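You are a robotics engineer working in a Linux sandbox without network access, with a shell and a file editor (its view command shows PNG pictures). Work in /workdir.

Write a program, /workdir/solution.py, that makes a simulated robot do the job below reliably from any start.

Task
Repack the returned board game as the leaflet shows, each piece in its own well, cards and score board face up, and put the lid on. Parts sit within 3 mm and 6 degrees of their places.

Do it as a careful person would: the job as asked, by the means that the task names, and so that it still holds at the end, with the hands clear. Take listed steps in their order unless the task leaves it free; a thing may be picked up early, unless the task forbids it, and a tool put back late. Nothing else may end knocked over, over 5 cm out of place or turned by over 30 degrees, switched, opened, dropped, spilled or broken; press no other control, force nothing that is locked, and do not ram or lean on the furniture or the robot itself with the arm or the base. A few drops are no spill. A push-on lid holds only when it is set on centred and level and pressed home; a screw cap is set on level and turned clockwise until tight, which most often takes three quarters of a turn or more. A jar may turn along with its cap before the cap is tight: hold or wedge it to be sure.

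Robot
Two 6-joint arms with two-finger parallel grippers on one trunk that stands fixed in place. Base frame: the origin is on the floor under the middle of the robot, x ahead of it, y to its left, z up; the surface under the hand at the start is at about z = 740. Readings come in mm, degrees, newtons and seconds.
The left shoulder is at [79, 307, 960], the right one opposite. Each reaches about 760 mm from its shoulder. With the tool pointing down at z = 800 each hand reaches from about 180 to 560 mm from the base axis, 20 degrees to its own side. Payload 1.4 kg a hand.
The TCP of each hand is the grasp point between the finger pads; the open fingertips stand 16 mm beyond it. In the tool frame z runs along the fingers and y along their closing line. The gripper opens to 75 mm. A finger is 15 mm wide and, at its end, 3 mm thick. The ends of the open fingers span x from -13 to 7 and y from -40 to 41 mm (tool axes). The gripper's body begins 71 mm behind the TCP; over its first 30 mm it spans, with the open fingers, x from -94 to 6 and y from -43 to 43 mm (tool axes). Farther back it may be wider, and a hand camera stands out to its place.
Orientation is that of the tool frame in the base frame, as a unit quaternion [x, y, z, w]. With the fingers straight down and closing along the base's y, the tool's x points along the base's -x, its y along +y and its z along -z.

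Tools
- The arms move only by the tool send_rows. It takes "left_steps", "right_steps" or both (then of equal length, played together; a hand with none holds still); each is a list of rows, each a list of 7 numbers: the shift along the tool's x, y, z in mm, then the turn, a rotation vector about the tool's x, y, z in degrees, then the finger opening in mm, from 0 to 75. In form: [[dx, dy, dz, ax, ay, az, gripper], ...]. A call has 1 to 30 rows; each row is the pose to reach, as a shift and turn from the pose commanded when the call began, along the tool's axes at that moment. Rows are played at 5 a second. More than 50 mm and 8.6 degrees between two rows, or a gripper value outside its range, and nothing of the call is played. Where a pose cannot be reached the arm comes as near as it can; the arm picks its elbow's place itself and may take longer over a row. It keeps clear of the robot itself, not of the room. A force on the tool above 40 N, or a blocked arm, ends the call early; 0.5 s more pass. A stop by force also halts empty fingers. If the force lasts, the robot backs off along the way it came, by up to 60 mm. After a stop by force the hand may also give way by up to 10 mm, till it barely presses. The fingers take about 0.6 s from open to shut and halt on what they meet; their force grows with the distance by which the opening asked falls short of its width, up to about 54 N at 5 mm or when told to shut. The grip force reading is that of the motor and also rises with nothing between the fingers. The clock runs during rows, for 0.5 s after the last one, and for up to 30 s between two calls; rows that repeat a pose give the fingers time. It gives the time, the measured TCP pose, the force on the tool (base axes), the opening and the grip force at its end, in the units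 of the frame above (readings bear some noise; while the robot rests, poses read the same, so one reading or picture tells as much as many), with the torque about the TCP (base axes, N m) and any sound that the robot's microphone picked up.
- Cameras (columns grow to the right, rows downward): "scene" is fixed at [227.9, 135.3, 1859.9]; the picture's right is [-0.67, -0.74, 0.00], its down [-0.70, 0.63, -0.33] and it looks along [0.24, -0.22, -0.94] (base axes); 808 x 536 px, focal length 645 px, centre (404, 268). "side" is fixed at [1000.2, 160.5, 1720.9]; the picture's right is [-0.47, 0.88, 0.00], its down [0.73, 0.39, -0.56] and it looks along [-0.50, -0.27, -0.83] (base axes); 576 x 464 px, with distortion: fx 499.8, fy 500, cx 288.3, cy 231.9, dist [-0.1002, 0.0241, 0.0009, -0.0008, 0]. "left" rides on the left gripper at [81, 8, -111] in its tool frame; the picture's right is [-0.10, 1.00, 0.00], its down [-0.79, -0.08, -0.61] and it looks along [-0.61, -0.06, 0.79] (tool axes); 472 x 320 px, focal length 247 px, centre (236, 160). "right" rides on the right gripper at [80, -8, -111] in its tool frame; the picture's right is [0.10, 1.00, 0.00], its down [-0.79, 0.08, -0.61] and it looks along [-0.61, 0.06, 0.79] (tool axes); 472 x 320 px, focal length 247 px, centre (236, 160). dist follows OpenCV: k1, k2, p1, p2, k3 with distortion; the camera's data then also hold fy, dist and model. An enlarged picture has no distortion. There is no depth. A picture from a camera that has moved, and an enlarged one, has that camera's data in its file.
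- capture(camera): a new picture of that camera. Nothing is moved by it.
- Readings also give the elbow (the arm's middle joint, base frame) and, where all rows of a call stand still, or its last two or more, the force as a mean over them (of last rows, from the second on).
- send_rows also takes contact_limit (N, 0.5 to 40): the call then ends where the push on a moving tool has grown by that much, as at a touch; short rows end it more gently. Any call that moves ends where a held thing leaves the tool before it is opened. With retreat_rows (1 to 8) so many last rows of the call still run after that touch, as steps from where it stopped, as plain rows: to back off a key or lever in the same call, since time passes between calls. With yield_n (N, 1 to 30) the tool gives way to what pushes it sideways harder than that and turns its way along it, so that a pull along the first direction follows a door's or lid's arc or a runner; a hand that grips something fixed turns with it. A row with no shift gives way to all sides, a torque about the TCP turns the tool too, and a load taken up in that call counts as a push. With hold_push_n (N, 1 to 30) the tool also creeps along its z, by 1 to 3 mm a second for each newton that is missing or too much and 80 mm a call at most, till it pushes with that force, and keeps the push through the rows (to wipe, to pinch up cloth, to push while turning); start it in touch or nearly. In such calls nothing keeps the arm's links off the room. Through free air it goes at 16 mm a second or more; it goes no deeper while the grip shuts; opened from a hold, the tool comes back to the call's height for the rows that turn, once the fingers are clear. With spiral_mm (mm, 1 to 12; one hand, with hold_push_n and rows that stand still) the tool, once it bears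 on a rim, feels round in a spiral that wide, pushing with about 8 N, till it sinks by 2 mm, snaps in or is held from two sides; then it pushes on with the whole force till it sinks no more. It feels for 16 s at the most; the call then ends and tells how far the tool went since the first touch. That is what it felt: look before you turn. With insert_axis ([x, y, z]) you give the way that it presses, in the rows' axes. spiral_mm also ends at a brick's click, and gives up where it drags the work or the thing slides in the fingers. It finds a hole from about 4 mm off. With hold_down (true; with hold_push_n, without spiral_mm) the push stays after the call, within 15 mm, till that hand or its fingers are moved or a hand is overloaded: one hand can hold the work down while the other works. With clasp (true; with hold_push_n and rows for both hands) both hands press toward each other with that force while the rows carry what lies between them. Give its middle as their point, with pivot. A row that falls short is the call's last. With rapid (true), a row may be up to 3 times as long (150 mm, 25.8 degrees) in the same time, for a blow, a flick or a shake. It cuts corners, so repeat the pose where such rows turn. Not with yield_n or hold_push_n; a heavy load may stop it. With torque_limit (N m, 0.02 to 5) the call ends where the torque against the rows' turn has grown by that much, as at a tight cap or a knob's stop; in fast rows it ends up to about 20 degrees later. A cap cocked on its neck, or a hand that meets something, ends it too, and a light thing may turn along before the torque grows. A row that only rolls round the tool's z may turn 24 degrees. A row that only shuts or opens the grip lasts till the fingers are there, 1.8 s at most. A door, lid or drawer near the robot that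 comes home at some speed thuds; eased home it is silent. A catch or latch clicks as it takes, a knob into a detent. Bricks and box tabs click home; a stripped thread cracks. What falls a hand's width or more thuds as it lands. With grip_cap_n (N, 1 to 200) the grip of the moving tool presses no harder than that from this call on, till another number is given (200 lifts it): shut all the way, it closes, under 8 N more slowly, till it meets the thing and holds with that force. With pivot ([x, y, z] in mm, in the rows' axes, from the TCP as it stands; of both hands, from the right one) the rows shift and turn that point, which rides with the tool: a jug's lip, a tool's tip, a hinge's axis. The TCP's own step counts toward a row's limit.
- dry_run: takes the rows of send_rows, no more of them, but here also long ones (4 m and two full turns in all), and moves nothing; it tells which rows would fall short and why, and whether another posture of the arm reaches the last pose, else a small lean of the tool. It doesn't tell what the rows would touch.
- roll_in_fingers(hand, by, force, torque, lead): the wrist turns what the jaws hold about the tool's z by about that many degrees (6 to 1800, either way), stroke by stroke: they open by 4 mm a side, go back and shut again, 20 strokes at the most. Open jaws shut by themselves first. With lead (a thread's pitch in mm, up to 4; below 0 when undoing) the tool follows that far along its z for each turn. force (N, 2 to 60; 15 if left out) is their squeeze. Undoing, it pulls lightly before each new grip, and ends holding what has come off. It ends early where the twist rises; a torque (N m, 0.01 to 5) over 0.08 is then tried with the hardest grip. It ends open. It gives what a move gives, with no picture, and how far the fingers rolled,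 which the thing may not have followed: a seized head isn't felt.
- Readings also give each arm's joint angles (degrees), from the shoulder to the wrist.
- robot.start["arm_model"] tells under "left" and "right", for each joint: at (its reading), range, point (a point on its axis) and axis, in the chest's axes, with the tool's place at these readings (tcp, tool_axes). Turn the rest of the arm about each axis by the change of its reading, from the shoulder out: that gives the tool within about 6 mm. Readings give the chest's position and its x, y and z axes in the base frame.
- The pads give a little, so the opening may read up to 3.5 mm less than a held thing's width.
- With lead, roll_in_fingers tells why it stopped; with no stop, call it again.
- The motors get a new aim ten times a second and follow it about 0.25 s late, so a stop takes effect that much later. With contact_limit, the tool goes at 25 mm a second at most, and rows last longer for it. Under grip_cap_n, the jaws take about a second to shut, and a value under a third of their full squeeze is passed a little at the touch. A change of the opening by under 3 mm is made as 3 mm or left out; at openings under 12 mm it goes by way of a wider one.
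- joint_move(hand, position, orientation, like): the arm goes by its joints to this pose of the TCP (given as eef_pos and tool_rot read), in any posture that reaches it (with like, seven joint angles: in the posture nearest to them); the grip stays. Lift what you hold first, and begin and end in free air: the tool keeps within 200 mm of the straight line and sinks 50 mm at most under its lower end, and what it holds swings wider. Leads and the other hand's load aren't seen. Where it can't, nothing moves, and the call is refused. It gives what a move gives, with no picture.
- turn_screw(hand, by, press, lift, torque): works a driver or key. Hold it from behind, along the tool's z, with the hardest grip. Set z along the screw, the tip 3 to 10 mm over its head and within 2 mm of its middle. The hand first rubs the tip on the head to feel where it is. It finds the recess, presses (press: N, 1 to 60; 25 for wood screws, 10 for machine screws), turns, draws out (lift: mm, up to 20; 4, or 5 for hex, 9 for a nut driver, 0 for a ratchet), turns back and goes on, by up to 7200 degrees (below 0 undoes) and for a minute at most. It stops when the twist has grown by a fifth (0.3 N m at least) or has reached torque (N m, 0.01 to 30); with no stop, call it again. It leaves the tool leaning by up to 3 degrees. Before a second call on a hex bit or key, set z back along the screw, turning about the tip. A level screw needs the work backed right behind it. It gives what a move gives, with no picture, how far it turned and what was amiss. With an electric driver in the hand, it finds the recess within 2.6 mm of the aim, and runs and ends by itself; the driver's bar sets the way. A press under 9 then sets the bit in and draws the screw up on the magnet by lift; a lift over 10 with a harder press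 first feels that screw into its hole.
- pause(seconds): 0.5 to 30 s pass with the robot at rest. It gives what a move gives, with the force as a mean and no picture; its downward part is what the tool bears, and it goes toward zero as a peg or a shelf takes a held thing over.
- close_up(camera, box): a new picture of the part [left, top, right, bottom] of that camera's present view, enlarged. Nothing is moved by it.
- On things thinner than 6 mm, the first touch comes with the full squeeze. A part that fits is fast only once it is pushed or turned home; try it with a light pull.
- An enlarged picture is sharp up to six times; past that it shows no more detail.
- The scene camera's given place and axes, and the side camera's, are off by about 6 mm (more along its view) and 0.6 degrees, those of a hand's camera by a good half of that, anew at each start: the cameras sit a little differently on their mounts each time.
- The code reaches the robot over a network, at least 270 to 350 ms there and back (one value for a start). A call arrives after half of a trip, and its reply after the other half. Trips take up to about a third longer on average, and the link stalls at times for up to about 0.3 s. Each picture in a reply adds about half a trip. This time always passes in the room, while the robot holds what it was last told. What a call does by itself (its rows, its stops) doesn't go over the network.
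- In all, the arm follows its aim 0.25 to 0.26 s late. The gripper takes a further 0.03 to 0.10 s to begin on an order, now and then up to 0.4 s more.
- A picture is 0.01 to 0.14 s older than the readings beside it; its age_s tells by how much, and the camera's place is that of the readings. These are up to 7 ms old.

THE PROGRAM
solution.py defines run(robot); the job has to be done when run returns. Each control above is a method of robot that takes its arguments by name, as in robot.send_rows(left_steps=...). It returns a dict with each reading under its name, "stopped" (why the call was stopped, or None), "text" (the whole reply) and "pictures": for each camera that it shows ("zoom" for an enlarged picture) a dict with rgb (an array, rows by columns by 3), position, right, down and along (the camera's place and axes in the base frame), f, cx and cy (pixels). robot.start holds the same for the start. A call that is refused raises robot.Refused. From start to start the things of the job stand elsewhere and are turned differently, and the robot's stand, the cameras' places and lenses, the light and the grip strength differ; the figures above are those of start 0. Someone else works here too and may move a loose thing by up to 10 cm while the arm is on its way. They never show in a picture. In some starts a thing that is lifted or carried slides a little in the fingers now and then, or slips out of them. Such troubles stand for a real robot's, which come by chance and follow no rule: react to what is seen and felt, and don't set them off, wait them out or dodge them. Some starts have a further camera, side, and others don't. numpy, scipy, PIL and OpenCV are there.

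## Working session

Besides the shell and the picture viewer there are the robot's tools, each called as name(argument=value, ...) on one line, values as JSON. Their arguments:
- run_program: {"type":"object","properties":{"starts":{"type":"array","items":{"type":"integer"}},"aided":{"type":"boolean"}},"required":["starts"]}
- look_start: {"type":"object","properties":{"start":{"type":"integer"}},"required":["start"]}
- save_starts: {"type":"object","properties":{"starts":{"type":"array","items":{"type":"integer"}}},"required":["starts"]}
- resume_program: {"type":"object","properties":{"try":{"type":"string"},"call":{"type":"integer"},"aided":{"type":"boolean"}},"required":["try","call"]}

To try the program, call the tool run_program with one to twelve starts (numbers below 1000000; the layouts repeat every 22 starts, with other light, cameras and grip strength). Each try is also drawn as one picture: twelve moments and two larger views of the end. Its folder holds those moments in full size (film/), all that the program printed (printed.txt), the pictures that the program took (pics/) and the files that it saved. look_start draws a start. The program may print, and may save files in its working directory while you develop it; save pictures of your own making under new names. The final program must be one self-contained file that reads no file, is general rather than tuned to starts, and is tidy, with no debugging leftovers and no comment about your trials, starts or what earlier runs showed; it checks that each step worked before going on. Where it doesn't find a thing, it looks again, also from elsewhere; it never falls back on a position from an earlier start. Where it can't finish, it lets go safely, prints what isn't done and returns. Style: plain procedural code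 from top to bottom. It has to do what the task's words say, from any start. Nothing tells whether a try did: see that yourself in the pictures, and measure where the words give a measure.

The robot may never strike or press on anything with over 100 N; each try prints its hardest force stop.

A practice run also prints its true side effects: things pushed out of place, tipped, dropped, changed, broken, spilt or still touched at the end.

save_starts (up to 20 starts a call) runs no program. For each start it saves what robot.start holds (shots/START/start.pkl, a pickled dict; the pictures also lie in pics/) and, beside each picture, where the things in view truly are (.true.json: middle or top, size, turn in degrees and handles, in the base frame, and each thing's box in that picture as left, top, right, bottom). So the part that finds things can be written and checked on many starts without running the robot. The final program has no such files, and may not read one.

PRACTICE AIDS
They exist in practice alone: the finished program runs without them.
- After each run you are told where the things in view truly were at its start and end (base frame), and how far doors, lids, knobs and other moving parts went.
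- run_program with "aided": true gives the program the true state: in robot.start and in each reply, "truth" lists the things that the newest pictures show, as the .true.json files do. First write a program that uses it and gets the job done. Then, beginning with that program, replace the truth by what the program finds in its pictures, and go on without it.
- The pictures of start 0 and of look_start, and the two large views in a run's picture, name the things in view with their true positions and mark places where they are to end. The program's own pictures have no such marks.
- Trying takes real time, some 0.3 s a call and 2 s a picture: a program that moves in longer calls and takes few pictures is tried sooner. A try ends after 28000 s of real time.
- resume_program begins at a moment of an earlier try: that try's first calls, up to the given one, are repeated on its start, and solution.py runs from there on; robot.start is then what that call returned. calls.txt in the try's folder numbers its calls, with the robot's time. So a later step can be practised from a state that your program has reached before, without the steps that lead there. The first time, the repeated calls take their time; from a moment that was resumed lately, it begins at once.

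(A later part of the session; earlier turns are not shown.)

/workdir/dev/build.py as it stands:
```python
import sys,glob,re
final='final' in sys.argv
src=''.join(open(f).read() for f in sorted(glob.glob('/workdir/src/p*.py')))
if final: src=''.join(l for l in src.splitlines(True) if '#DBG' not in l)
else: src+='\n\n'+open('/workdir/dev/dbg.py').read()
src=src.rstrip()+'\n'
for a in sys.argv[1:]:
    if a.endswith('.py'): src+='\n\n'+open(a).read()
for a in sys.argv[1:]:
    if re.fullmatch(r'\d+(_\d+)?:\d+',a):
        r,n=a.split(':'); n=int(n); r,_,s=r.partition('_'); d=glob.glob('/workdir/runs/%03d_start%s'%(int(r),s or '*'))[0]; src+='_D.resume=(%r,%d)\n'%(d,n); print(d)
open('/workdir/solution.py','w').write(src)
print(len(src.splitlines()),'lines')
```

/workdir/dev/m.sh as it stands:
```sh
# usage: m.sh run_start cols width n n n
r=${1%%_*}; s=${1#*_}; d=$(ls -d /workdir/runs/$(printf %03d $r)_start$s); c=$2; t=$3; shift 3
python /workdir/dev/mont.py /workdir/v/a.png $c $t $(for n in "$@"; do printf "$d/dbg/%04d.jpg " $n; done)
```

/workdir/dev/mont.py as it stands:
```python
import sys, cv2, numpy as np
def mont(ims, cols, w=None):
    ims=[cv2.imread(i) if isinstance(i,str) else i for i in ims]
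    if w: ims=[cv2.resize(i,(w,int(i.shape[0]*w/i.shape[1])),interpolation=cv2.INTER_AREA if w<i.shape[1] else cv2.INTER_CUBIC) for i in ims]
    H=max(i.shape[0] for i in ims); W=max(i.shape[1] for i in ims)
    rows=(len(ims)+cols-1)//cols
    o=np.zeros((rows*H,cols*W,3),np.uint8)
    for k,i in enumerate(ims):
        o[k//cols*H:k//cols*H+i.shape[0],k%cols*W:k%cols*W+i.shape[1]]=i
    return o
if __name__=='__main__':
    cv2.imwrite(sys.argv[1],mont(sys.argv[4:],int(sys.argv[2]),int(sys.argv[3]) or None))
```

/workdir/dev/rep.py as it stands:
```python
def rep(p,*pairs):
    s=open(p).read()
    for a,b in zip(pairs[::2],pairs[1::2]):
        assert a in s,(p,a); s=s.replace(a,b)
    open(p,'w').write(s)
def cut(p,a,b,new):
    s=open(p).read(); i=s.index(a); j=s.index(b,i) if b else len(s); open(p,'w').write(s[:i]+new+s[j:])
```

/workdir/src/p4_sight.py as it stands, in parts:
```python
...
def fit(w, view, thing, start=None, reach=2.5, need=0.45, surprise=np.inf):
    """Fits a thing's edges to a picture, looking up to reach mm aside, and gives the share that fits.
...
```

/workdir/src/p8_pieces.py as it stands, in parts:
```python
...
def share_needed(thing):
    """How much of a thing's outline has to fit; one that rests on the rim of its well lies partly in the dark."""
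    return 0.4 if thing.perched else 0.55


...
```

run_program(starts=[145,149,154,156,157,158,159,160,161,162,163,164])

```text
start 145: the program ran to its end; ended at 1103 s after 687 calls; force stops 0; side effects: none; picture: runs/071_start145/film.png
truly, at the start (base frame, mm): blue game box middle [462.0, -28.0, 764.0], turned 171.0 degrees; game pawn middle [633.0, 381.0, 756.0], turned -45.0 degrees; game pawn middle [542.0, 225.0, 756.0], turned -154.0 degrees; game pawn middle [425.0, 259.0, 756.0], turned -142.0 degrees; game pawn middle [406.0, 158.0, 756.0], turned 103.0 degrees; game die middle [640.0, -109.0, 749.0], turned -4.0 degrees; game die middle [682.0, -57.0, 749.0], turned 174.0 degrees; sand timer middle [361.0, 328.0, 775.0], turned -15.0 degrees; token tub middle [773.0, 262.0, 753.0], turned -39.0 degrees; card pack middle [273.0, 272.0, 749.0], turned 94.0 degrees; card pack middle [502.0, 112.0, 749.0], turned -9.0 degrees; score board middle [349.0, -289.0, 746.0], turned -64.0 degrees; picture lid middle [587.0, -359.0, 756.0], turned -83.0 degrees
truly, at the end (base frame, mm): blue game box middle [315.0, 1.0, 764.0], turned -92.0 degrees; game pawn middle [275.0, 87.0, 761.0], turned 148.0 degrees; game pawn middle [274.0, 58.0, 761.0], turned 41.0 degrees; game pawn middle [272.0, -5.0, 761.0], turned 42.0 degrees; game die middle [263.0, -43.0, 762.0], turned 89.0 degrees; game die middle [261.0, -79.0, 762.0], turned 177.0 degrees; sand timer middle [296.0, -60.0, 761.0], turned 178.0 degrees; token tub middle [344.0, -77.0, 759.0], turned 31.0 degrees; card pack middle [349.0, 64.0, 763.0], turned 87.0 degrees; card pack middle [346.0, -14.0, 763.0], turned -92.0 degrees; score board middle [347.0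, 0.0, 778.0], turned -92.0 degrees; picture lid middle [315.0, 1.0, 774.0], turned -93.0 degrees
The game is packed and its lid is on.

start 149: the program ran to its end; ended at 1309 s after 771 calls; force stops 0; side effects: none; picture: runs/071_start149/film.png
truly, at the start (base frame, mm): blue game box middle [367.0, -106.0, 764.0], turned -176.0 degrees; game pawn middle [371.0, 91.0, 756.0], turned 12.0 degrees; game pawn middle [485.0, 182.0, 756.0], turned -90.0 degrees; game pawn middle [510.0, 400.0, 756.0], turned 33.0 degrees; game pawn middle [688.0, 314.0, 756.0], turned 107.0 degrees; game die middle [581.0, 435.0, 749.0], turned -102.0 degrees; game die middle [417.0, 312.0, 749.0], turned 108.0 degrees; sand timer middle [347.0, 47.0, 775.0], turned 155.0 degrees; token tub middle [547.0, 64.0, 753.0], turned -79.0 degrees; card pack middle [629.0, -71.0, 749.0], turned 77.0 degrees; card pack middle [639.0, 141.0, 749.0], turned 46.0 degrees; score board middle [607.0, -209.0, 746.0], turned -17.0 degrees; picture lid middle [589.0, -393.0, 756.0], turned -165.0 degrees
truly, at the end (base frame, mm): blue game box middle [309.0, -82.0, 764.0], turned -91.0 degrees; game pawn middle [266.0, 5.0, 761.0], turned -107.0 degrees; game pawn middle [266.0, -26.0, 761.0], turned 166.0 degrees; game pawn middle [266.0, -57.0, 761.0], turned -132.0 degrees; game pawn middle [266.0, -88.0, 761.0], turned 36.0 degrees; game die middle [257.0, -163.0, 762.0], turned 179.0 degrees; game die middle [257.0, -126.0, 762.0], turned 89.0 degrees; sand timer middle [290.0, -143.0, 761.0], turned -1.0 degrees; token tub middle [339.0, -159.0, 759.0], turned -124.0 degrees; card pack middle [342.0, -19.0, 763.0], turned -91.0 degrees; card pack middle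 [340.0, -95.0, 763.0], turned 89.0 degrees; score board middle [340.0, -83.0, 778.0], turned -91.0 degrees; picture lid middle [309.0, -82.0, 774.0], turned -91.0 degrees
The game is packed and its lid is on.

start 154: the program ran to its end; ended at 1324 s after 798 calls; force stops 0; side effects: none; picture: runs/071_start154/film.png
truly, at the start (base frame, mm): blue game box middle [520.0, -90.0, 764.0], turned -90.0 degrees; game pawn middle [540.0, 180.0, 756.0], turned 149.0 degrees; game pawn middle [454.0, 135.0, 756.0], turned -132.0 degrees; game pawn middle [630.0, 105.0, 756.0], turned -15.0 degrees; game pawn middle [590.0, 267.0, 756.0], turned -69.0 degrees; game die middle [345.0, -62.0, 749.0], turned 5.0 degrees; game die middle [477.0, -233.0, 749.0], turned -30.0 degrees; sand timer middle [536.0, 254.0, 775.0], turned -60.0 degrees; token tub middle [538.0, 127.0, 753.0], turned 75.0 degrees; card pack middle [653.0, -49.0, 749.0], turned 141.0 degrees; card pack middle [455.0, 295.0, 749.0], turned 108.0 degrees; score board middle [288.0, -284.0, 746.0], turned -58.0 degrees; picture lid middle [549.0, -427.0, 756.0], turned 106.0 degrees
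truly, at the end (base frame, mm): blue game box middle [311.0, -7.0, 764.0], turned 90.0 degrees; game pawn middle [354.0, -92.0, 761.0], turned 164.0 degrees; game pawn middle [354.0, -60.0, 761.0], turned 124.0 degrees; game pawn middle [355.0, -29.0, 761.0], turned -103.0 degrees; game pawn middle [354.0, 2.0, 761.0], turned -24.0 degrees; game die middle [361.0, 40.0, 762.0], turned 90.0 degrees; game die middle [360.0, 76.0, 762.0], turned -90.0 degrees; sand timer middle [327.0, 55.0, 761.0], turned -179.0 degrees; token tub middle [278.0, 71.0, 759.0], turned -104.0 degrees; card pack middle [280.0, -71.0, 763.0], turned 90.0 degrees; card pack middle [279.0, 7.0, 763.0], turned -89.0 degrees; score board middle [279.0, -8.0, 778.0], turned 90.0 degrees; picture lid middle [312.0, -7.0, 774.0], turned 90.0 degrees
Trouble: the box is not where it was.
Trouble: the timer is not where it was.
Trouble: the timer is not where it was.
Trouble: the timer is not where it was.
The game is packed and its lid is on.

start 156: the program ran to its end; ended at 1128 s after 683 calls; force stops 0; side effects: none; picture: runs/071_start156/film.png
truly, at the start (base frame, mm): blue game box middle [590.0, -19.0, 764.0], turned 9.0 degrees; game pawn middle [365.0, -33.0, 756.0], turned -90.0 degrees; game pawn middle [364.0, 92.0, 756.0], turned -20.0 degrees; game pawn middle [487.0, 165.0, 756.0], turned -88.0 degrees; game pawn middle [548.0, 345.0, 756.0], turned -122.0 degrees; game die middle [366.0, 153.0, 749.0], turned 139.0 degrees; game die middle [601.0, 190.0, 749.0], turned -24.0 degrees; sand timer middle [640.0, 142.0, 775.0], turned 146.0 degrees; token tub middle [403.0, -158.0, 753.0], turned 50.0 degrees; card pack middle [585.0, 291.0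, 749.0], turned -2.0 degrees; card pack middle [283.0, 330.0, 749.0], turned 130.0 degrees; score board middle [360.0, -309.0, 746.0], turned 92.0 degrees; picture lid middle [577.0, -255.0, 756.0], turned -77.0 degrees
truly, at the end (base frame, mm): blue game box middle [315.0, -1.0, 764.0], turned -88.0 degrees; game pawn middle [268.0, 82.0, 761.0], turned -14.0 degrees; game pawn middle [270.0, 51.0, 761.0], turned -109.0 degrees; game pawn middle [271.0, 20.0, 761.0], turned 138.0 degrees; game pawn middle [272.0, -11.0, 761.0], turned -62.0 degrees; game die middle [266.0, -48.0, 762.0], turned 92.0 degrees; game die middle [269.0, -85.0, 762.0], turned -178.0 degrees; sand timer middle [300.0, -64.0, 761.0], turned 2.0 degrees; token tub middle [349.0, -78.0, 759.0], turned 156.0 degrees; card pack middle [343.0, 65.0, 763.0], turned -88.0 degrees; card pack middle [347.0, -15.0, 763.0], turned 92.0 degrees; score board middle [346.0, 1.0, 778.0], turned -88.0 degrees; picture lid middle [316.0, -1.0, 774.0], turned -88.0 degrees
Trouble: the yellow pawn is not where it was.
Trouble: the orange card pack has not settled in its well.
Trouble: the purple card pack is not where it was.
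The game is packed and its lid is on.

start 157: the program ran to its end; ended at 1014 s after 621 calls; force stops 0; side effects: none; picture: runs/071_start157/film.png
truly, at the start (base frame, mm): blue game box middle [338.0, -15.0, 764.0], turned -162.0 degrees; game pawn middle [341.0, 225.0, 756.0], turned 65.0 degrees; game pawn middle [588.0, 23.0, 756.0], turned -6.0 degrees; game pawn middle [435.0, 197.0, 756.0], turned 122.0 degrees; game pawn middle [492.0, 369.0, 756.0], turned 156.0 degrees; game die middle [558.0, 286.0, 749.0], turned 107.0 degrees; game die middle [483.0, 273.0, 749.0], turned 56.0 degrees; sand timer middle [292.0, 355.0, 775.0], turned -19.0 degrees; token tub middle [614.0, 321.0, 753.0], turned 31.0 degrees; card pack middle [656.0, 28.0, 749.0], turned 31.0 degrees; card pack middle [502.0, 445.0, 749.0], turned -164.0 degrees; score board middle [278.0, -187.0, 746.0], turned 172.0 degrees; picture lid middle [571.0, -168.0, 756.0], turned -87.0 degrees
truly, at the end (base frame, mm): blue game box middle [312.0, -10.0, 764.0], turned -91.0 degrees; game pawn middle [269.0, 77.0, 761.0], turned -69.0 degrees; game pawn middle [269.0, 14.0, 761.0], turned 48.0 degrees; game pawn middle [268.0, -16.0, 761.0], turned 97.0 degrees; game die middle [260.0, -91.0, 762.0], turned 0.0 degrees; game die middle [260.0, -54.0, 762.0], turned -1.0 degrees; sand timer middle [293.0, -71.0, 761.0], turned 179.0 degrees; token tub middle [341.0, -87.0, 759.0], turned -44.0 degrees; card pack middle [345.0, 53.0, 763.0], turned -91.0 degrees; card pack middle [342.0, -23.0, 763.0], turned 89.0 degrees; score board middle [342.0, -10.0, 778.0], turned -91.0 degrees; picture lid middle [312.0, -10.0, 774.0], turned -91.0 degrees
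The game is packed and its lid is on.

start 158: the program ran to its end; ended at 1223 s after 735 calls; force stops 0; side effects: none; picture: runs/071_start158/film.png
truly, at the start (base frame, mm): blue game box middle [462.0, -142.0, 764.0], turned -175.0 degrees; game pawn middle [605.0, 222.0, 756.0], turned -88.0 degrees; game pawn middle [470.0, 172.0, 756.0], turned 140.0 degrees; game pawn middle [552.0, 95.0, 756.0], turned 69.0 degrees; game pawn middle [525.0, 182.0, 756.0], turned 174.0 degrees; game die middle [679.0, -136.0, 749.0], turned -84.0 degrees; game die middle [629.0, -34.0, 749.0], turned 159.0 degrees; sand timer middle [428.0, 38.0, 775.0], turned 66.0 degrees; token tub middle [291.0, -64.0, 753.0], turned 128.0 degrees; card pack middle [514.0, 288.0, 749.0], turned 63.0 degrees; card pack middle [335.0, 261.0, 749.0], turned -159.0 degrees; score board middle [392.0, -364.0, 746.0], turned -50.0 degrees; picture lid middle [594.0, -375.0, 756.0], turned -80.0 degrees
truly, at the end (base frame, mm): blue game box middle [318.0, -42.0, 764.0], turned -89.0 degrees; game pawn middle [274.0, 44.0, 761.0], turned 124.0 degrees; game pawn middle [274.0, 13.0, 761.0], turned 81.0 degrees; game pawn middle [274.0, -18.0, 761.0], turned 25.0 degrees; game pawn middle [275.0, -49.0, 761.0], turned -112.0 degrees; game die middle [268.0, -88.0, 762.0], turned 1.0 degrees; game die middle [269.0, -125.0, 762.0], turned 91.0 degrees; sand timer middle [301.0, -103.0, 761.0], turned -179.0 degrees; token tub middle [350.0, -120.0, 759.0], turned -21.0 degrees; card pack middle [349.0, 23.0, 763.0], turned -88.0 degrees; card pack middle [350.0, -55.0, 763.0], turned -89.0 degrees; score board middle [349.0, -42.0, 778.0], turned -89.0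 degrees; picture lid middle [319.0, -42.0, 774.0], turned -89.0 degrees
Trouble: a move ended early: stopped in row 4 (right hand): the held thing left the tool; the commanded pose is now the measured one.
The game is packed and its lid is on.

start 159: the program ran to its end; ended at 1080 s after 665 calls; force stops 0; side effects: none; picture: runs/071_start159/film.png
truly, at the start (base frame, mm): blue game box middle [460.0, 24.0, 764.0], turned -174.0 degrees; game pawn middle [640.0, 165.0, 756.0], turned 39.0 degrees; game pawn middle [556.0, 210.0, 756.0], turned -7.0 degrees; game pawn middle [664.0, 309.0, 756.0], turned 54.0 degrees; game pawn middle [402.0, 300.0, 756.0], turned -106.0 degrees; game die middle [461.0, 216.0, 749.0], turned 132.0 degrees; game die middle [474.0, 167.0, 749.0], turned -23.0 degrees; sand timer middle [591.0, 407.0, 775.0], turned 32.0 degrees; token tub middle [625.0, 224.0, 753.0], turned 102.0 degrees; card pack middle [390.0, 184.0, 749.0], turned 48.0 degrees; card pack middle [533.0, 341.0, 749.0], turned 83.0 degrees; score board middle [352.0, -128.0, 746.0], turned 10.0 degrees; picture lid middle [586.0, -270.0, 756.0], turned -98.0 degrees
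truly, at the end (base frame, mm): blue game box middle [321.0, -1.0, 764.0], turned -90.0 degrees; game pawn middle [277.0, 84.0, 761.0], turned -95.0 degrees; game pawn middle [276.0, 54.0, 761.0], turned 52.0 degrees; game pawn middle [276.0, 23.0, 761.0], turned -20.0 degrees; game pawn middle [277.0, -9.0, 761.0], turned 180.0 degrees; game die middle [271.0, -84.0, 762.0], turned 90.0 degrees; game die middle [271.0, -47.0, 762.0], turned 89.0 degrees; sand timer middle [304.0, -63.0, 761.0], turned 179.0 degrees; token tub middle [352.0, -80.0, 759.0], turned 44.0 degrees; card pack middle [352.0, 63.0, 763.0], turned -89.0 degrees; card pack middle [352.0, -15.0, 763.0], turned 90.0 degrees; score board middle [351.0, 0.0, 778.0], turned -90.0 degrees; picture lid middle [321.0, -1.0, 774.0], turned -90.0 degrees
The game is packed and its lid is on.

start 160: the program ran to its end; ended at 1251 s after 747 calls; force stops 0; side effects: none; picture: runs/071_start160/film.png
truly, at the start (base frame, mm): blue game box middle [372.0, -287.0, 764.0], turned -81.0 degrees; game pawn middle [362.0, -112.0, 756.0], turned -17.0 degrees; game pawn middle [521.0, 123.0, 756.0], turned 120.0 degrees; game pawn middle [503.0, 59.0, 756.0], turned -139.0 degrees; game pawn middle [691.0, 314.0, 756.0], turned 8.0 degrees; game die middle [452.0, 58.0, 749.0], turned 158.0 degrees; game die middle [414.0, 156.0, 749.0], turned 163.0 degrees; sand timer middle [279.0, 95.0, 775.0], turned 60.0 degrees; token tub middle [653.0, -84.0, 753.0], turned 166.0 degrees; card pack middle [540.0, -44.0, 749.0], turned 20.0 degrees; card pack middle [662.0, 228.0, 749.0], turned 80.0 degrees; score board middle [473.0, -489.0, 746.0], turned 175.0 degrees; picture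 lid middle [716.0, -501.0, 756.0], turned 61.0 degrees
truly, at the end (base frame, mm): blue game box middle [311.0, -46.0, 764.0], turned 90.0 degrees; game pawn middle [353.0, -131.0, 761.0], turned -110.0 degrees; game pawn middle [353.0, -99.0, 761.0], turned -76.0 degrees; game pawn middle [353.0, -68.0, 761.0], turned -169.0 degrees; game pawn middle [354.0, -38.0, 761.0], turned -96.0 degrees; game die middle [360.0, 37.0, 762.0], turned -180.0 degrees; game die middle [361.0, 0.0, 762.0], turned -90.0 degrees; sand timer middle [327.0, 17.0, 761.0], turned -180.0 degrees; token tub middle [277.0, 32.0, 759.0], turned -166.0 degrees; card pack middle [278.0, -109.0, 763.0], turned 91.0 degrees; card pack middle [278.0, -31.0, 763.0], turned -90.0 degrees; score board middle [278.0, -46.0, 778.0], turned 90.0 degrees; picture lid middle [312.0, -46.0, 774.0], turned 90.0 degrees
Trouble: the red pawn is not where it was.
The game is packed and its lid is on.

start 161: the program ran to its end; ended at 1065 s after 631 calls; force stops 0; side effects: none; picture: runs/071_start161/film.png
truly, at the start (base frame, mm): blue game box middle [580.0, -120.0, 764.0], turned 167.0 degrees; game pawn middle [546.0, 90.0, 756.0], turned 152.0 degrees; game pawn middle [377.0, -43.0, 756.0], turned 109.0 degrees; game pawn middle [434.0, 143.0, 756.0], turned 149.0 degrees; game pawn middle [383.0, 257.0, 756.0], turned -129.0 degrees; game die middle [463.0, 36.0, 749.0], turned 137.0 degrees; game die middle [408.0, -157.0, 749.0], turned -93.0 degrees; sand timer middle [515.0, 17.0, 775.0], turned 14.0 degrees; token tub middle [382.0, 142.0, 753.0], turned 11.0 degrees; card pack middle [662.0, 82.0, 749.0], turned -130.0 degrees; card pack middle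 [520.0, 385.0, 749.0], turned 15.0 degrees; score board middle [302.0, -349.0, 746.0], turned -73.0 degrees; picture lid middle [579.0, -392.0, 756.0], turned -84.0 degrees
truly, at the end (base frame, mm): blue game box middle [318.0, -2.0, 764.0], turned -91.0 degrees; game pawn middle [275.0, 84.0, 761.0], turned -120.0 degrees; game pawn middle [275.0, 53.0, 761.0], turned 34.0 degrees; game pawn middle [274.0, 22.0, 761.0], turned 73.0 degrees; game pawn middle [274.0, -10.0, 761.0], turned -175.0 degrees; game die middle [268.0, -84.0, 762.0], turned 89.0 degrees; game die middle [268.0, -47.0, 762.0], turned -1.0 degrees; sand timer middle [300.0, -64.0, 761.0], turned 179.0 degrees; token tub middle [348.0, -81.0, 759.0], turned 24.0 degrees; card pack middle [350.0, 61.0, 763.0], turned 89.0 degrees; card pack middle [350.0, -16.0, 763.0], turned -90.0 degrees; score board middle [350.0, -3.0, 778.0], turned -90.0 degrees; picture lid middle [319.0, -2.0, 774.0], turned -91.0 degrees
The game is packed and its lid is on.

start 162: the program ran to its end; ended at 1216 s after 702 calls; force stops 0; side effects: none; picture: runs/071_start162/film.png
truly, at the start (base frame, mm): blue game box middle [445.0, -60.0, 764.0], turned 97.0 degrees; game pawn middle [583.0, 184.0, 756.0], turned 167.0 degrees; game pawn middle [692.0, -50.0, 756.0], turned 78.0 degrees; game pawn middle [321.0, 244.0, 756.0], turned 61.0 degrees; game pawn middle [550.0, 344.0, 756.0], turned -32.0 degrees; game die middle [561.0, 35.0, 749.0], turned 148.0 degrees; game die middle [499.0, 180.0, 749.0], turned 27.0 degrees; sand timer middle [288.0, -34.0, 775.0], turned -89.0 degrees; token tub middle [601.0, 96.0, 753.0], turned 121.0 degrees; card pack middle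 [395.0, 154.0, 749.0], turned 148.0 degrees; card pack middle [659.0, 224.0, 749.0], turned -31.0 degrees; score board middle [337.0, -287.0, 746.0], turned -136.0 degrees; picture lid middle [564.0, -336.0, 756.0], turned -72.0 degrees
truly, at the end (base frame, mm): blue game box middle [324.0, -1.0, 764.0], turned -90.0 degrees; game pawn middle [280.0, 85.0, 761.0], turned 17.0 degrees; game pawn middle [280.0, 52.0, 761.0], turned 154.0 degrees; game pawn middle [281.0, 23.0, 761.0], turned 1.0 degrees; game pawn middle [280.0, -9.0, 761.0], turned 149.0 degrees; game die middle [274.0, -46.0, 762.0], turned -1.0 degrees; game die middle [275.0, -83.0, 762.0], turned 0.0 degrees; sand timer middle [307.0, -63.0, 761.0], turned 180.0 degrees; token tub middle [355.0, -79.0, 759.0], turned -16.0 degrees; card pack middle [356.0, 64.0, 763.0], turned -89.0 degrees; card pack middle [356.0, -14.0, 763.0], turned -90.0 degrees; score board middle [355.0, 0.0, 778.0], turned -90.0 degrees; picture lid middle [325.0, -1.0, 774.0], turned -90.0 degrees
Trouble: the box is not where it was.
The game is packed and its lid is on.

start 163: the program ran to its end; ended at 1131 s after 699 calls; force stops 0; side effects: none; picture: runs/071_start163/film.png
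truly, at the start (base frame, mm): blue game box middle [393.0, 31.0, 764.0], turned -175.0 degrees; game pawn middle [366.0, 202.0, 756.0], turned -149.0 degrees; game pawn middle [677.0, -60.0, 756.0], turned 75.0 degrees; game pawn middle [553.0, 308.0, 756.0], turned -80.0 degrees; game pawn middle [510.0, 334.0, 756.0], turned 179.0 degrees; game die middle [613.0, -94.0, 749.0], turned 61.0 degrees; game die middle [550.0, 86.0, 749.0], turned 12.0 degrees; sand timer middle [582.0, 147.0, 775.0], turned -61.0 degrees; token tub middle [648.0, 221.0, 753.0], turned -4.0 degrees; card pack middle [459.0, 257.0, 749.0], turned 21.0 degrees; card pack middle [247.0, 327.0, 749.0], turned 78.0 degrees; score board middle [312.0, -215.0, 746.0], turned 1.0 degrees; picture lid middle [582.0, -299.0, 756.0], turned -102.0 degrees
truly, at the end (base frame, mm): blue game box middle [319.0, -2.0, 764.0], turned -92.0 degrees; game pawn middle [279.0, 85.0, 761.0], turned 180.0 degrees; game pawn middle [278.0, 53.0, 761.0], turned 163.0 degrees; game pawn middle [276.0, 23.0, 761.0], turned -22.0 degrees; game pawn middle [275.0, -8.0, 761.0], turned 42.0 degrees; game die middle [266.0, -47.0, 762.0], turned 88.0 degrees; game die middle [265.0, -82.0, 762.0], turned -92.0 degrees; sand timer middle [299.0, -64.0, 761.0], turned -3.0 degrees; token tub middle [347.0, -80.0, 759.0], turned -80.0 degrees; card pack middle [354.0, 60.0, 763.0], turned -92.0 degrees; card pack middle [351.0, -19.0, 763.0], turned -92.0 degrees; score board middle [350.0, -2.0, 778.0], turned -92.0 degrees; picture lid middle [320.0, -3.0, 774.0], turned -92.0 degrees
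Trouble: the box is not where it was.
Trouble: the tub is not seen in the fingers.
The game is packed and its lid is on.

start 164: the program ran to its end; ended at 1267 s after 737 calls; force stops 1, the hardest at 40 N; side effects: none; picture: runs/071_start164/film.png
truly, at the start (base frame, mm): blue game box middle [470.0, -142.0, 764.0], turned 42.0 degrees; game pawn middle [437.0, 148.0, 756.0], turned 125.0 degrees; game pawn middle [253.0, 137.0, 756.0], turned 3.0 degrees; game pawn middle [513.0, 27.0, 756.0], turned 54.0 degrees; game pawn middle [376.0, 306.0, 756.0], turned -91.0 degrees; game die middle [440.0, 50.0, 749.0], turned 127.0 degrees; game die middle [464.0, 191.0, 749.0], turned 163.0 degrees; sand timer middle [647.0, 234.0, 775.0], turned -30.0 degrees; token tub middle [423.0, 359.0, 753.0], turned 83.0 degrees; card pack middle [664.0, -36.0, 749.0], turned -175.0 degrees; card pack middle [550.0, 179.0, 749.0], turned -80.0 degrees; score board middle [441.0, -396.0, 746.0], turned -76.0 degrees; picture lid middle [704.0, -444.0, 756.0], turned 15.0 degrees
truly, at the end (base frame, mm): blue game box middle [316.0, -1.0, 764.0], turned 90.0 degrees; game pawn middle [360.0, -85.0, 761.0], turned 154.0 degrees; game pawn middle [359.0, -55.0, 761.0], turned 125.0 degrees; game pawn middle [359.0, -23.0, 761.0], turned 115.0 degrees; game pawn middle [360.0, 7.0, 761.0], turned 179.0 degrees; game die middle [365.0, 46.0, 762.0], turned -180.0 degrees; game die middle [365.0, 82.0, 762.0], turned -90.0 degrees; sand timer middle [334.0, 61.0, 761.0], turned 0.0 degrees; token tub middle [285.0, 77.0, 759.0], turned 51.0 degrees; card pack middle [286.0, -64.0, 763.0], turned -90.0 degrees; card pack middle [285.0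, 12.0, 763.0], turned 90.0 degrees; score board middle [285.0, -1.0, 778.0], turned 90.0 degrees; picture lid middle [317.0, -1.0, 774.0], turned 90.0 degrees
Trouble: a move ended early: stopped in row 24 (right hand): the held thing left the tool; the commanded pose is now the measured one.
Trouble: a move ended early: stopped in row 16 (right hand): the force on the tool passed its limit at 40 N (the readings are from after the stop); the commanded pose is now the measured one.
The game is packed and its lid is on.
```

```bash
cd /workdir; for s in 164; do grep -n -B9 "TROUBLE" runs/071_start$s/log.txt | grep -v "(array" | cut -c1-180; done; echo; for s in 154 156 163; do echo == $s; grep -n -B6 "TROUBLE" runs/071_start$s/log.txt | grep -v "(array" | cut -c1-150; done
```

```text
452-  fit 264 right score board f324 n369 share 0.99 step [ 0.28 -1.55  1.06] [-0.05 -0.23  0.05] chi 1.2 
453-  fit 265 right score board f304 n354 share 1.00 step [0.95 0.05 0.92] [-0.01 -0.25 -0.01] chi 1.3 
454-  fit 266 right score board f247 n352 share 0.99 step [0.64 0.28 0.32] [ 0.04 -0.17  0.06] chi 1.0 
455-  grip error [ 1.01 -0.74  0.42  0.34 -0.51  0.57]
456-  width 49.5 50
457-  fit 267 right score board f247 n323 share 0.99 step [-0.07  0.7   0.56] [-0.01 -0.66 -0.49] chi 1.2 
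458-  slide? 1.0 0.99 322 320 [ 0.71  0.05 -0.56 -0.64 -0.18  0.47] 1.1
459-  fit 268 right score board f247 n323 share 1.00 step [0.08 0.25 0.46] [ 0.19 -1.22 -0.48] chi 1.4 
460-  play right t=805 err [ 0. -0. -0.] F [1.1, 0.7, -0.7] stopped in row 24 (right hand): the held thing left the tool; the commanded pose is now the measured one
461:TROUBLE a move ended early: stopped in row 24 (right hand): the held thing left the tool; the commanded pose is now the measured one t=805/520
--
585-  fit 324 scene box f2539 n458 share 0.81 step [ 0.05  0.04 -0.08] [ 0.04 -0.13  0.01] chi 1.4 
586-  fit 325 scene score board f3633 n425 share 1.00 step [0.68 0.33 3.57] [-0.29  1.32 -0.18] chi 1.9 
587-BOARD [0.66 0.33 3.5 ] t=1070/711
588-CLASP inf {'left': 0, 'right': 12} [ 448.71 -300.03  756.4 ] 90.77116602184029 t=1070/711
589-DRAG lid right 50 [ 448.71 -300.03] [490. -60.] 90 [ 3.5   0.94 32.89] 15 10.0 t=1070/714
590-  again lid [0.73, 0.74] [0.73, 0.73, 0.73]
591-  fit 326 right lid f332 n188 share 0.73 step [ 0.01  1.88 -0.26] [ 0.25 -0.06  0.37] chi 1.3 
592-  fit 327 right lid f247 n170 share 0.88 step [ 0.13  0.   -0.24] [ 0.14 -0.08 -0.05] chi 1.0 
593-  play right t=1094 err [ 0. -0. -0.] F [6.0, 1.2, 6.2] stopped in row 16 (right hand): the force on the tool passed its limit at 40 N (the readings are from after the stop); t
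594:TROUBLE a move ended early: stopped in row 16 (right hand): the force on the tool passed its limit at 40 N (the readings are from after the stop); the commanded pose is now the

== 154
111-  again box [0.94, 0.86] [0.95, 0.96, 0.96]
112-  fit 57 left box f304 n414 share 0.96 step [0.75 2.65 0.65] [ 0.26  0.   -0.09] chi 1.5 
113-  fit 58 left box f294 n364 share 0.04 step [-0.96 -0.11 -0.21] [ 0.05  0.06 -0.03] chi 0.9 REJECT
114-  fit 59 left box f294 n364 share 0.04 step [-0.73  1.05  0.04] [0.01 0.01 1.24] chi 0.7 REJECT
115-  again box [0.5, 0.75] [0.26, 0.41, 0.04]
116-  fit 60 left box f294 n393 share 0.41 step [-12.71 -35.81  -0.25] [-0.19  0.06 -2.49] chi 1.8 REJECT
117:TROUBLE the box is not where it was t=234/186
--
281-  again timer [0.76, 0.71] [0.67, 0.68, 0.67]
282-  fit 140 left timer f529 n139 share 0.68 step [-1.56  0.06 -1.09] [ 0.01  0.47 -0.03] chi 2.2 
283-  fit 141 left timer f586 n169 share 0.41 step [-0.72 -0.09  0.09] [ 0.02  0.28 -0.04] chi 1.3 REJECT
284-  fit 142 left timer f586 n169 share 0.44 step [-0.78 -0.09  0.17] [ 0.02  0.33 -0.05] chi 1.4 REJECT
285-  again timer [0.52, 0.63] [0.44, 0.31, 0.44]
286-  fit 143 left timer f586 n169 share 0.44 step [-0.81 -0.09  0.22] [ 0.02  0.38 -0.06] chi 1.5 REJECT
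287:TROUBLE the timer is not where it was t=531/373
--
308-  again timer [0.72, 0.69] [0.77, 0.77, 0.77]
309-  fit 145 left timer f536 n137 share 0.77 step [ 2.06  0.15 -0.6 ] [-0.    0.3  -0.23] chi 1.9 
310-  fit 146 left timer f586 n169 share 0.47 step [-0.26 -0.07  0.2 ] [-0.    0.21  0.01] chi 1.1 REJECT
311-  fit 147 left timer f586 n169 share 0.51 step [-0.32 -0.07  0.27] [-0.    0.29  0.06] chi 1.3 REJECT
312-  again timer [0.57, 0.64] [0.52, 0.19, 0.52]
313-  fit 148 left timer f586 n169 share 0.52 step [-0.35 -0.08  0.33] [-0.    0.34  0.07] chi 1.4 REJECT
314:TROUBLE the timer is not where it was t=548/384
--
339-  again timer [0.77, 0.72] [0.7, 0.7, 0.7]
340-  fit 150 left timer f537 n138 share 0.70 step [-1.12 -0.43 -0.67] [ 0.    0.37 -0.62] chi 1.6 
341-  fit 151 left timer f588 n168 share 0.48 step [-0.96 -0.52  0.24] [ 0.01  0.24 -0.  ] chi 1.5 REJECT
342-  fit 152 left timer f588 n168 share 0.49 step [-1.02 -0.54  0.31] [-0.    0.27  0.05] chi 1.3 REJECT
343-  again timer [0.55, 0.62] [0.5, 0.22, 0.51]
344-  fit 153 left timer f588 n168 share 0.51 step [-1.05 -0.54  0.36] [-0.    0.3   0.07] chi 1.3 REJECT
345:TROUBLE the timer is not where it was t=596/418
== 156
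115-== state 124
116-PACK orange card pack 1.7 left 20.0 t=238/177
117-  there timer 0.9
118-  fit 58 scene timer f3545 n183 share 0.79 step [ 0.04  0.06 -0.03] [ 0.11 -0.06 -0.01] chi 1.0 
119-  there yellow pawn 0.58
120-  fit 59 scene yellow pawn f3547 n115 share 0.06 step [2.02 0.2  0.  ] [ 0.   -0.   -0.01] chi 0.2 REJECT
121:TROUBLE the yellow pawn is not where it was t=246/183
--
170-  fit 79 left box f480 n204 share 0.96 step [ 0.44  0.08 -0.62] [-0.03 -0.02  0.02] chi 1.3 
171-  look [-0.96  0.02 -0.1 ] [ 0.33 -0.34 -3.23] [-5.3  4.   6.2]
172-  fit 80 left box f353 n428 share 0.94 step [ 3.25 -0.03  0.07] [-0.04 -0.27  0.02] chi 3.5 
173-  fit 81 left box f613 n137 share 0.99 step [0.35 0.19 0.07] [ 0.01  0.02 -0.1 ] chi 2.0 
174-  fit 82 left orange card pack f613 n159 share 0.56 step [-0.51 -1.62 -0.05] [-0.43  1.49 -0.25] chi 1.8 REJECT
175-SEAT orange card pack False 0.56 [0. 0. 0.]  t=306/225
176:TROUBLE the orange card pack has not settled in its well t=306/225
--
212-  again purple card pack [0.81, 0.85] [0.99, 0.99, 0.12]
213-  fit 92 left purple card pack f563 n265 share 0.99 step [14.46 -0.3   0.05] [ 0.1   0.05 -0.7 ] chi 1.3 
214-  fit 93 left purple card pack f628 n253 share 0.00 step [-0.1  -0.01 -0.01] [0.   0.01 0.  ] chi 0.1 REJECT
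215-  fit 94 left purple card pack f628 n252 share 0.00 step [-2.31 -1.75 -0.02] [0.   0.02 0.12] chi 0.7 REJECT
216-  again purple card pack [0.27, 0.47] [0.14, 0.04, 0.0]
217-  fit 95 left purple card pack f628 n213 share 0.14 step [-26.15 -21.27   0.03] [0.02 0.03 0.01] chi 1.4 REJECT
218:TROUBLE the purple card pack is not where it was t=346/252
== 163
77-  again box [0.95, 0.91] [0.93, 0.93, 0.93]
78-  fit 43 right box f312 n469 share 0.93 step [ 1.08 -1.31 -1.02] [-0.14 -0.14 -0.11] chi 1.3 
79-  fit 44 right box f299 n389 share 0.12 step [0.16 0.63 0.65] [ 0.07 -0.08  0.05] chi 0.8 REJECT
80-  fit 45 right box f299 n389 share 0.12 step [-0.03  0.6   0.72] [ 0.09 -0.1   0.07] chi 0.8 REJECT
81-  again box [0.5, 0.47] [0.04, 0.06, 0.12]
82-  fit 46 right box f299 n389 share 0.12 step [-0.07  0.59  0.77] [ 0.1  -0.12  0.06] chi 0.8 REJECT
83:TROUBLE the box is not where it was t=131/89
--
186-  fit 94 left tub f711 n123 share 0.68 step [ 2.33 -0.08 -3.77] [-0.56  1.06  0.02] chi 1.7 
187-  slide? 0.67 0.68 83 84 [-0.11 -0.01  0.49  0.47  1.06 -0.3 ] 0.9
188-  fit 95 left tub f711 n123 share 0.67 step [ 0.25 -0.11 -0.39] [-0.6   1.02  0.02] chi 0.9 
189-  fit 96 left tub f716 n123 share 0.36 step [1.02 4.26 6.01] [10.31 -2.77  0.12] chi 2.7 REJECT
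190-  slide? 0.34 0.36 42 44 [  0.   0.   8.   0. -12.   0.] 12.0
191-  fit 97 left tub f716 n122 share 0.34 step [-0.01 -0.21  0.27] [-0.85  0.22 -0.01] chi 1.4 REJECT
192:TROUBLE the tub is not seen in the fingers t=294/223
```

```bash
cd /workdir && sh dev/m.sh 71_154 3 450 140 141 146 && cp v/a.png v/b1.png && sh dev/m.sh 71_163 3 450 95 96 97 && cp v/a.png v/b2.png && sh dev/m.sh 71_156 3 450 79 81 82 && cp v/a.png v/b3.png && python -c "
import cv2,numpy as np
I=[cv2.imread(f'v/b{i}.png') for i in (1,2,3)]; w=max(i.shape[1] for i in I)
cv2.imwrite('v/a.png',np.vstack([cv2.copyMakeBorder(i,0,0,0,w-i.shape[1],0) for i in I]))"; sed -n 594,640p runs/071_start164/log.txt | grep -v "(array" | cut -c1-170; grep -n "DRAG\|CLASP\|PACK score\|STAGE score\|NEAR" runs/071_start164/log.txt | cut -c1-150
```

```text
TROUBLE a move ended early: stopped in row 16 (right hand): the force on the tool passed its limit at 40 N (the readings are from after the stop); the commanded pose is n
search scene lid [ 460. -294.  756.] -> lid [('lid', [0.78])]
  fit 328 scene lid f2410 n284 share 0.88 step [-1.95  0.94  0.64] [-0.2   0.26  0.56] chi 2.7 
left off [-0.07  0.14  0.44  0.74 -1.87  0.98] base [ 0.28  4.61 -1.77  0.27 -1.51  0.02] mount [  78.19   11.68 -110.26] given [  80.54    7.33 -111.16]
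right off [-0.57  0.19 -0.49  1.62 -2.74 -0.18] base [ 0.12 -3.03 -1.98  0.01 -0.79 -0.14] mount [  82.28   -6.5  -107.83] given [  81.03   -8.17 -109.8 ]
== state 652
  fit 329 scene box f2539 n461 share 0.81 step [ 0.05  0.04 -0.08] [ 0.03 -0.12  0.01] chi 1.3 
  fit 330 scene score board f3631 n425 share 1.00 step [0.67 0.33 3.52] [-0.26  1.39 -0.17] chi 1.9 
BOARD [0.66 0.33 3.46] t=1104/733
CLASP inf {'left': 0, 'right': 12} [ 458.13 -295.51  756.09] 91.14312708492086 t=1104/733
DRAG lid right 50 [ 458.13 -295.51] [490. -60.] 90 [ 3.14 -1.81 32.89] -30 10.0 t=1104/735
  again lid [0.71, 0.67] [0.88, 0.88, 0.88]
  fit 331 right lid f322 n192 share 0.88 step [-0.08 -0.26  0.21] [ 0.09 -0.09 -0.08] chi 0.6 
  fit 332 right lid f292 n180 share 0.99 step [0.37 1.18 0.12] [ 0.   -0.07  0.29] chi 1.5 
  play right t=1130 err [-10.7  -19.92  13.4 ] F [-3.1, -6.0, 19.2] 
  play right t=1133 err [ -8.81 -18.21  13.7 ] F [5.7, -0.9, 20.6] 
  again lid [0.7, 0.65] [0.89, 0.89, 0.15]
  fit 333 scene lid f2139 n272 share 0.89 step [ -9.81 -18.56   0.22] [-0.01  0.22  3.01] chi 1.8 
DRAGGED True [480.23 -78.53] 93 t=1141/752
== state 666
  fit 334 scene box f2540 n455 share 0.82 step [ 0.04  0.05 -0.08] [ 0.02 -0.1   0.01] chi 1.2 
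  fit 335 scene score board f3631 n425 share 1.00 step [0.69 0.33 3.47] [-0.27  1.44 -0.17] chi 1.9 
BOARD [0.68 0.33 3.41] t=1141/754
CLASP 0.7 {'left': 12, 'right': 0} [480.21 -78.53 756.19] 93.01843481335484 t=1141/754
  fit 336 scene box f2541 n485 share 0.73 step [ 0.02  0.04 -0.06] [ 0.01 -0.09  0.01] chi 1.2 
  again lid [0.74, 0.75] [0.89, 0.89, 0.89]
  fit 337 left lid f392 n148 share 0.89 step [ 0.61  0.23 -0.28] [-0.09  0.   -0.03] chi 0.7 
  again lid [0.73, 0.73] [0.84, 0.84, 0.84]
  fit 338 right lid f355 n172 share 0.84 step [-0.36 -1.07  0.45] [ 0.25 -0.34  0.1 ] chi 1.8 
  fit 339 left lid f353 n106 share 0.97 step [ 0.32 -0.54 -0.78] [ 0.03 -0.09 -0.28] chi 1.5 
  fit 340 right lid f324 n107 share 0.87 step [-0.54  2.09  0.29] [ 0.05 -0.09  0.28] chi 2.3 
  fit 341 left lid f247 n106 share 0.87 step [ 0.97 -3.98 -0.28] [-0.27  0.15  0.72] chi 1.5 
  fit 342 right lid f247 n135 share 0.22 step [ 1.99 -0.91 -1.79] [-0.31 -2.55  0.61] chi 3.0 REJECT
83:DRAG box right 50 [ 465.71 -142.11] [310.   0.] 90 [-60. -74.  48.] 0 0.0 t=129/106
89:DRAGGED True [311.21   2.2 ] 90 t=175/129
450:PACK score board 0.0 right 0.0 t=768/504
466:NEAR score board 0.45 0.97 [306.64 -34.92 769.05] [0.15 0.27 0.95] t=824/561
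470:NEAR score board [306.38 -32.9  787.52] [-0.   0.1  1. ] t=854/571
488:PACK score board 0.0 left 0.0 t=854/571
527:CLASP inf {'left': 0, 'right': 12} [ 699.46 -443.85  756.02] 14.563944033224606 t=916/620
528:DRAG lid right 50 [ 699.46 -443.85] [ 611.66 -424.1 ] 15 [-92.97  57.98  33.27] -30 22.0 t=916/621
534:DRAGGED True [ 628.49 -430.65] 14 t=942/635
539:CLASP inf {'left': 0, 'right': 0} [ 628.44 -430.76  756.05] 14.201906072791449 t=942/638
540:DRAG lid right 50 [ 628.44 -430.76] [ 658.02 -490.86] 38 [-97.    97.18  13.11] -90 35.0 t=942/638
546:DRAGGED True [ 663.34 -481.7 ] 38 t=974/654
551:CLASP inf {'left': 0, 'right': 0} [ 663.29 -481.73  756.11] 38.16923977079534 t=974/657
552:DRAG lid right 50 [ 663.29 -481.73] [ 490. -350.] 38 [-1.78  3.08 32.9 ] -60 34.0 t=974/657
559:DRAGGED True [ 506.37 -358.36] 37 t=1006/672
564:CLASP inf {'left': 0, 'right': 0} [ 506.36 -358.37  756.15] 36.99577796437945 t=1006/675
565:DRAG lid right 50 [ 506.36 -358.37] [ 408.45 -297.18] 79 [ 84.93 -90.13  10.28] 10 50.0 t=1006/675
571:DRAGGED True [ 409.72 -301.43] 76 t=1041/693
576:CLASP inf {'left': 0, 'right': 0} [ 409.71 -301.43  756.43] 76.31240402775134 t=1041/695
577:DRAG lid right 50 [ 409.71 -301.43] [ 453.45 -305.91] 92 [-87.96  89.59  13.11] -170 35.0 t=1041/695
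583:DRAGGED True [ 448.73 -300.03] 91 t=1070/709
588:CLASP inf {'left': 0, 'right': 12} [ 448.71 -300.03  756.4 ] 90.77116602184029 t=1070/711
589:DRAG lid right 50 [ 448.71 -300.03] [490. -60.] 90 [ 3.5   0.94 32.89] 15 10.0 t=1070/714
617:CLASP inf {'left': 0, 'right': 12} [ 458.13 -295.51  756.09] 91.14312708492086 t=1104/733
618:DRAG lid right 50 [ 458.13 -295.51] [490. -60.] 90 [ 3.14 -1.81 32.89] -30 10.0 t=1104/735
626:DRAGGED True [480.23 -78.53] 93 t=1141/752
631:CLASP 0.7 {'left': 12, 'right': 0} [480.21 -78.53 756.19] 93.01843481335484 t=1141/754
```

View /workdir/v/a.png

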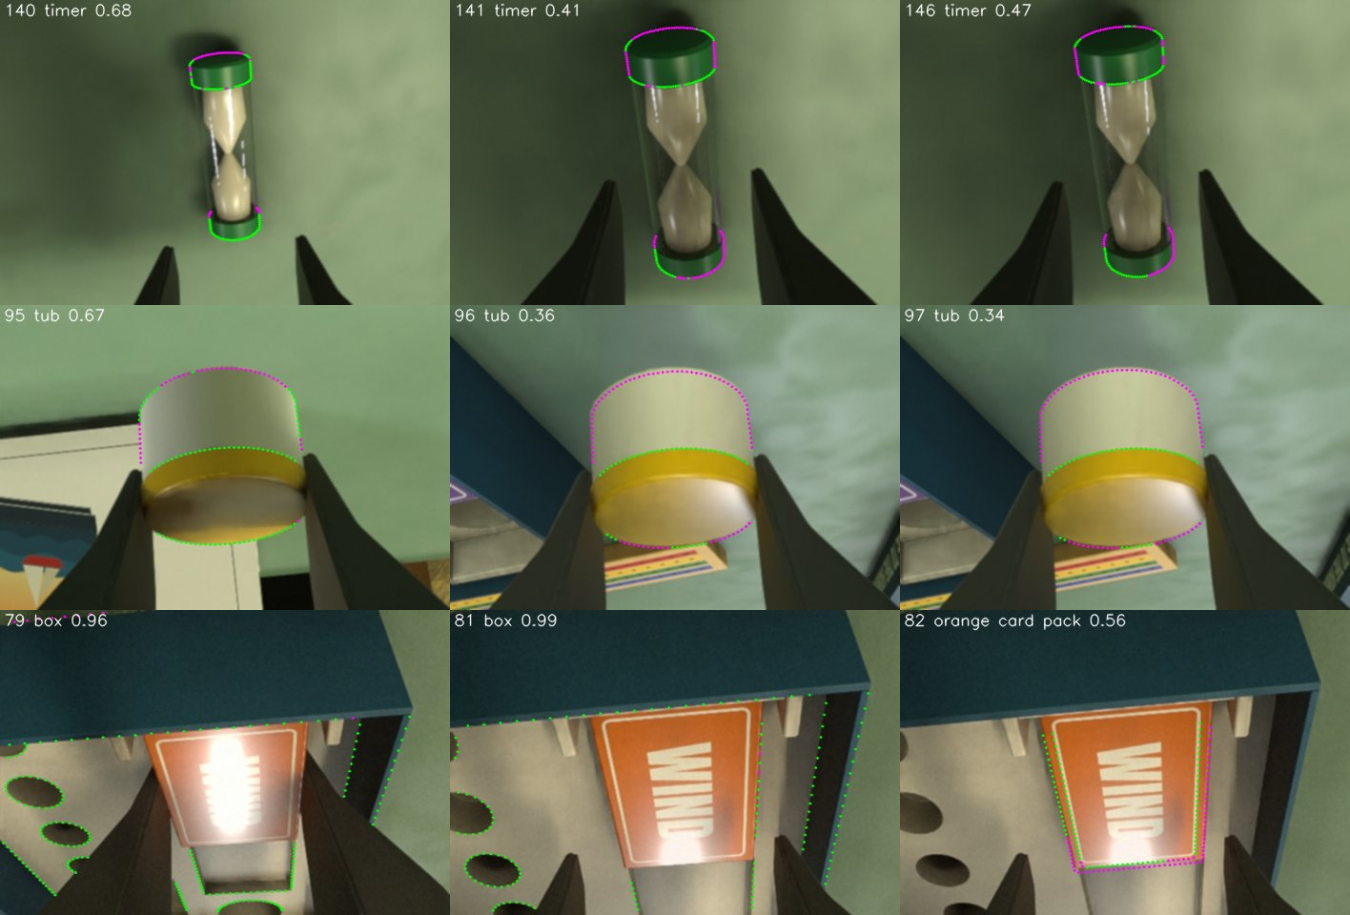

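```bash
cd /workdir && cat > dev/e.py <<'E'
from rep import *
rep('src/p8_pieces.py',
'''    """How much of a thing's outline has to fit; one that rests on the rim of its well lies partly in the dark."""
    return 0.4 if thing.perched else 0.55
''','''    """How much of a thing's outline has to fit.

    One that rests on the rim of its well lies partly in the dark, and in the shade the timer is as green as the mat.
    """
    return 0.4 if thing.perched or (thing.name == "timer" and thing.failures) else 0.55
''')
E
python dev/e.py; python dev/build.py; for f in runs/0[3-7]*_start*/log.txt; do awk -v f=$f 'BEGIN{split(f,a,"/")} /^PACK|^STAGE/{p=$2" "$3} /^CLASP/{p="lid"} /^TROUBLE.*(left the tool|slipped out)/{print a[2], p}' $f; done | sed 's/_start/_/' | awk '{k=$1; sub(/^[0-9]*_/,"",k); if(!s[k $2 $3]++) print}' | tr '\n' ';'
```

```text
2668 lines
044_32 orange cards;044_32 score board;044_39 score board;044_50 score board;050_33 score board;050_40 score board;054_61 orange cards;054_65 purple cards;057_35 orange cards;057_45 purple cards;062_139 purple card;062_139 score board;071_158 score board;071_164 score board;
```

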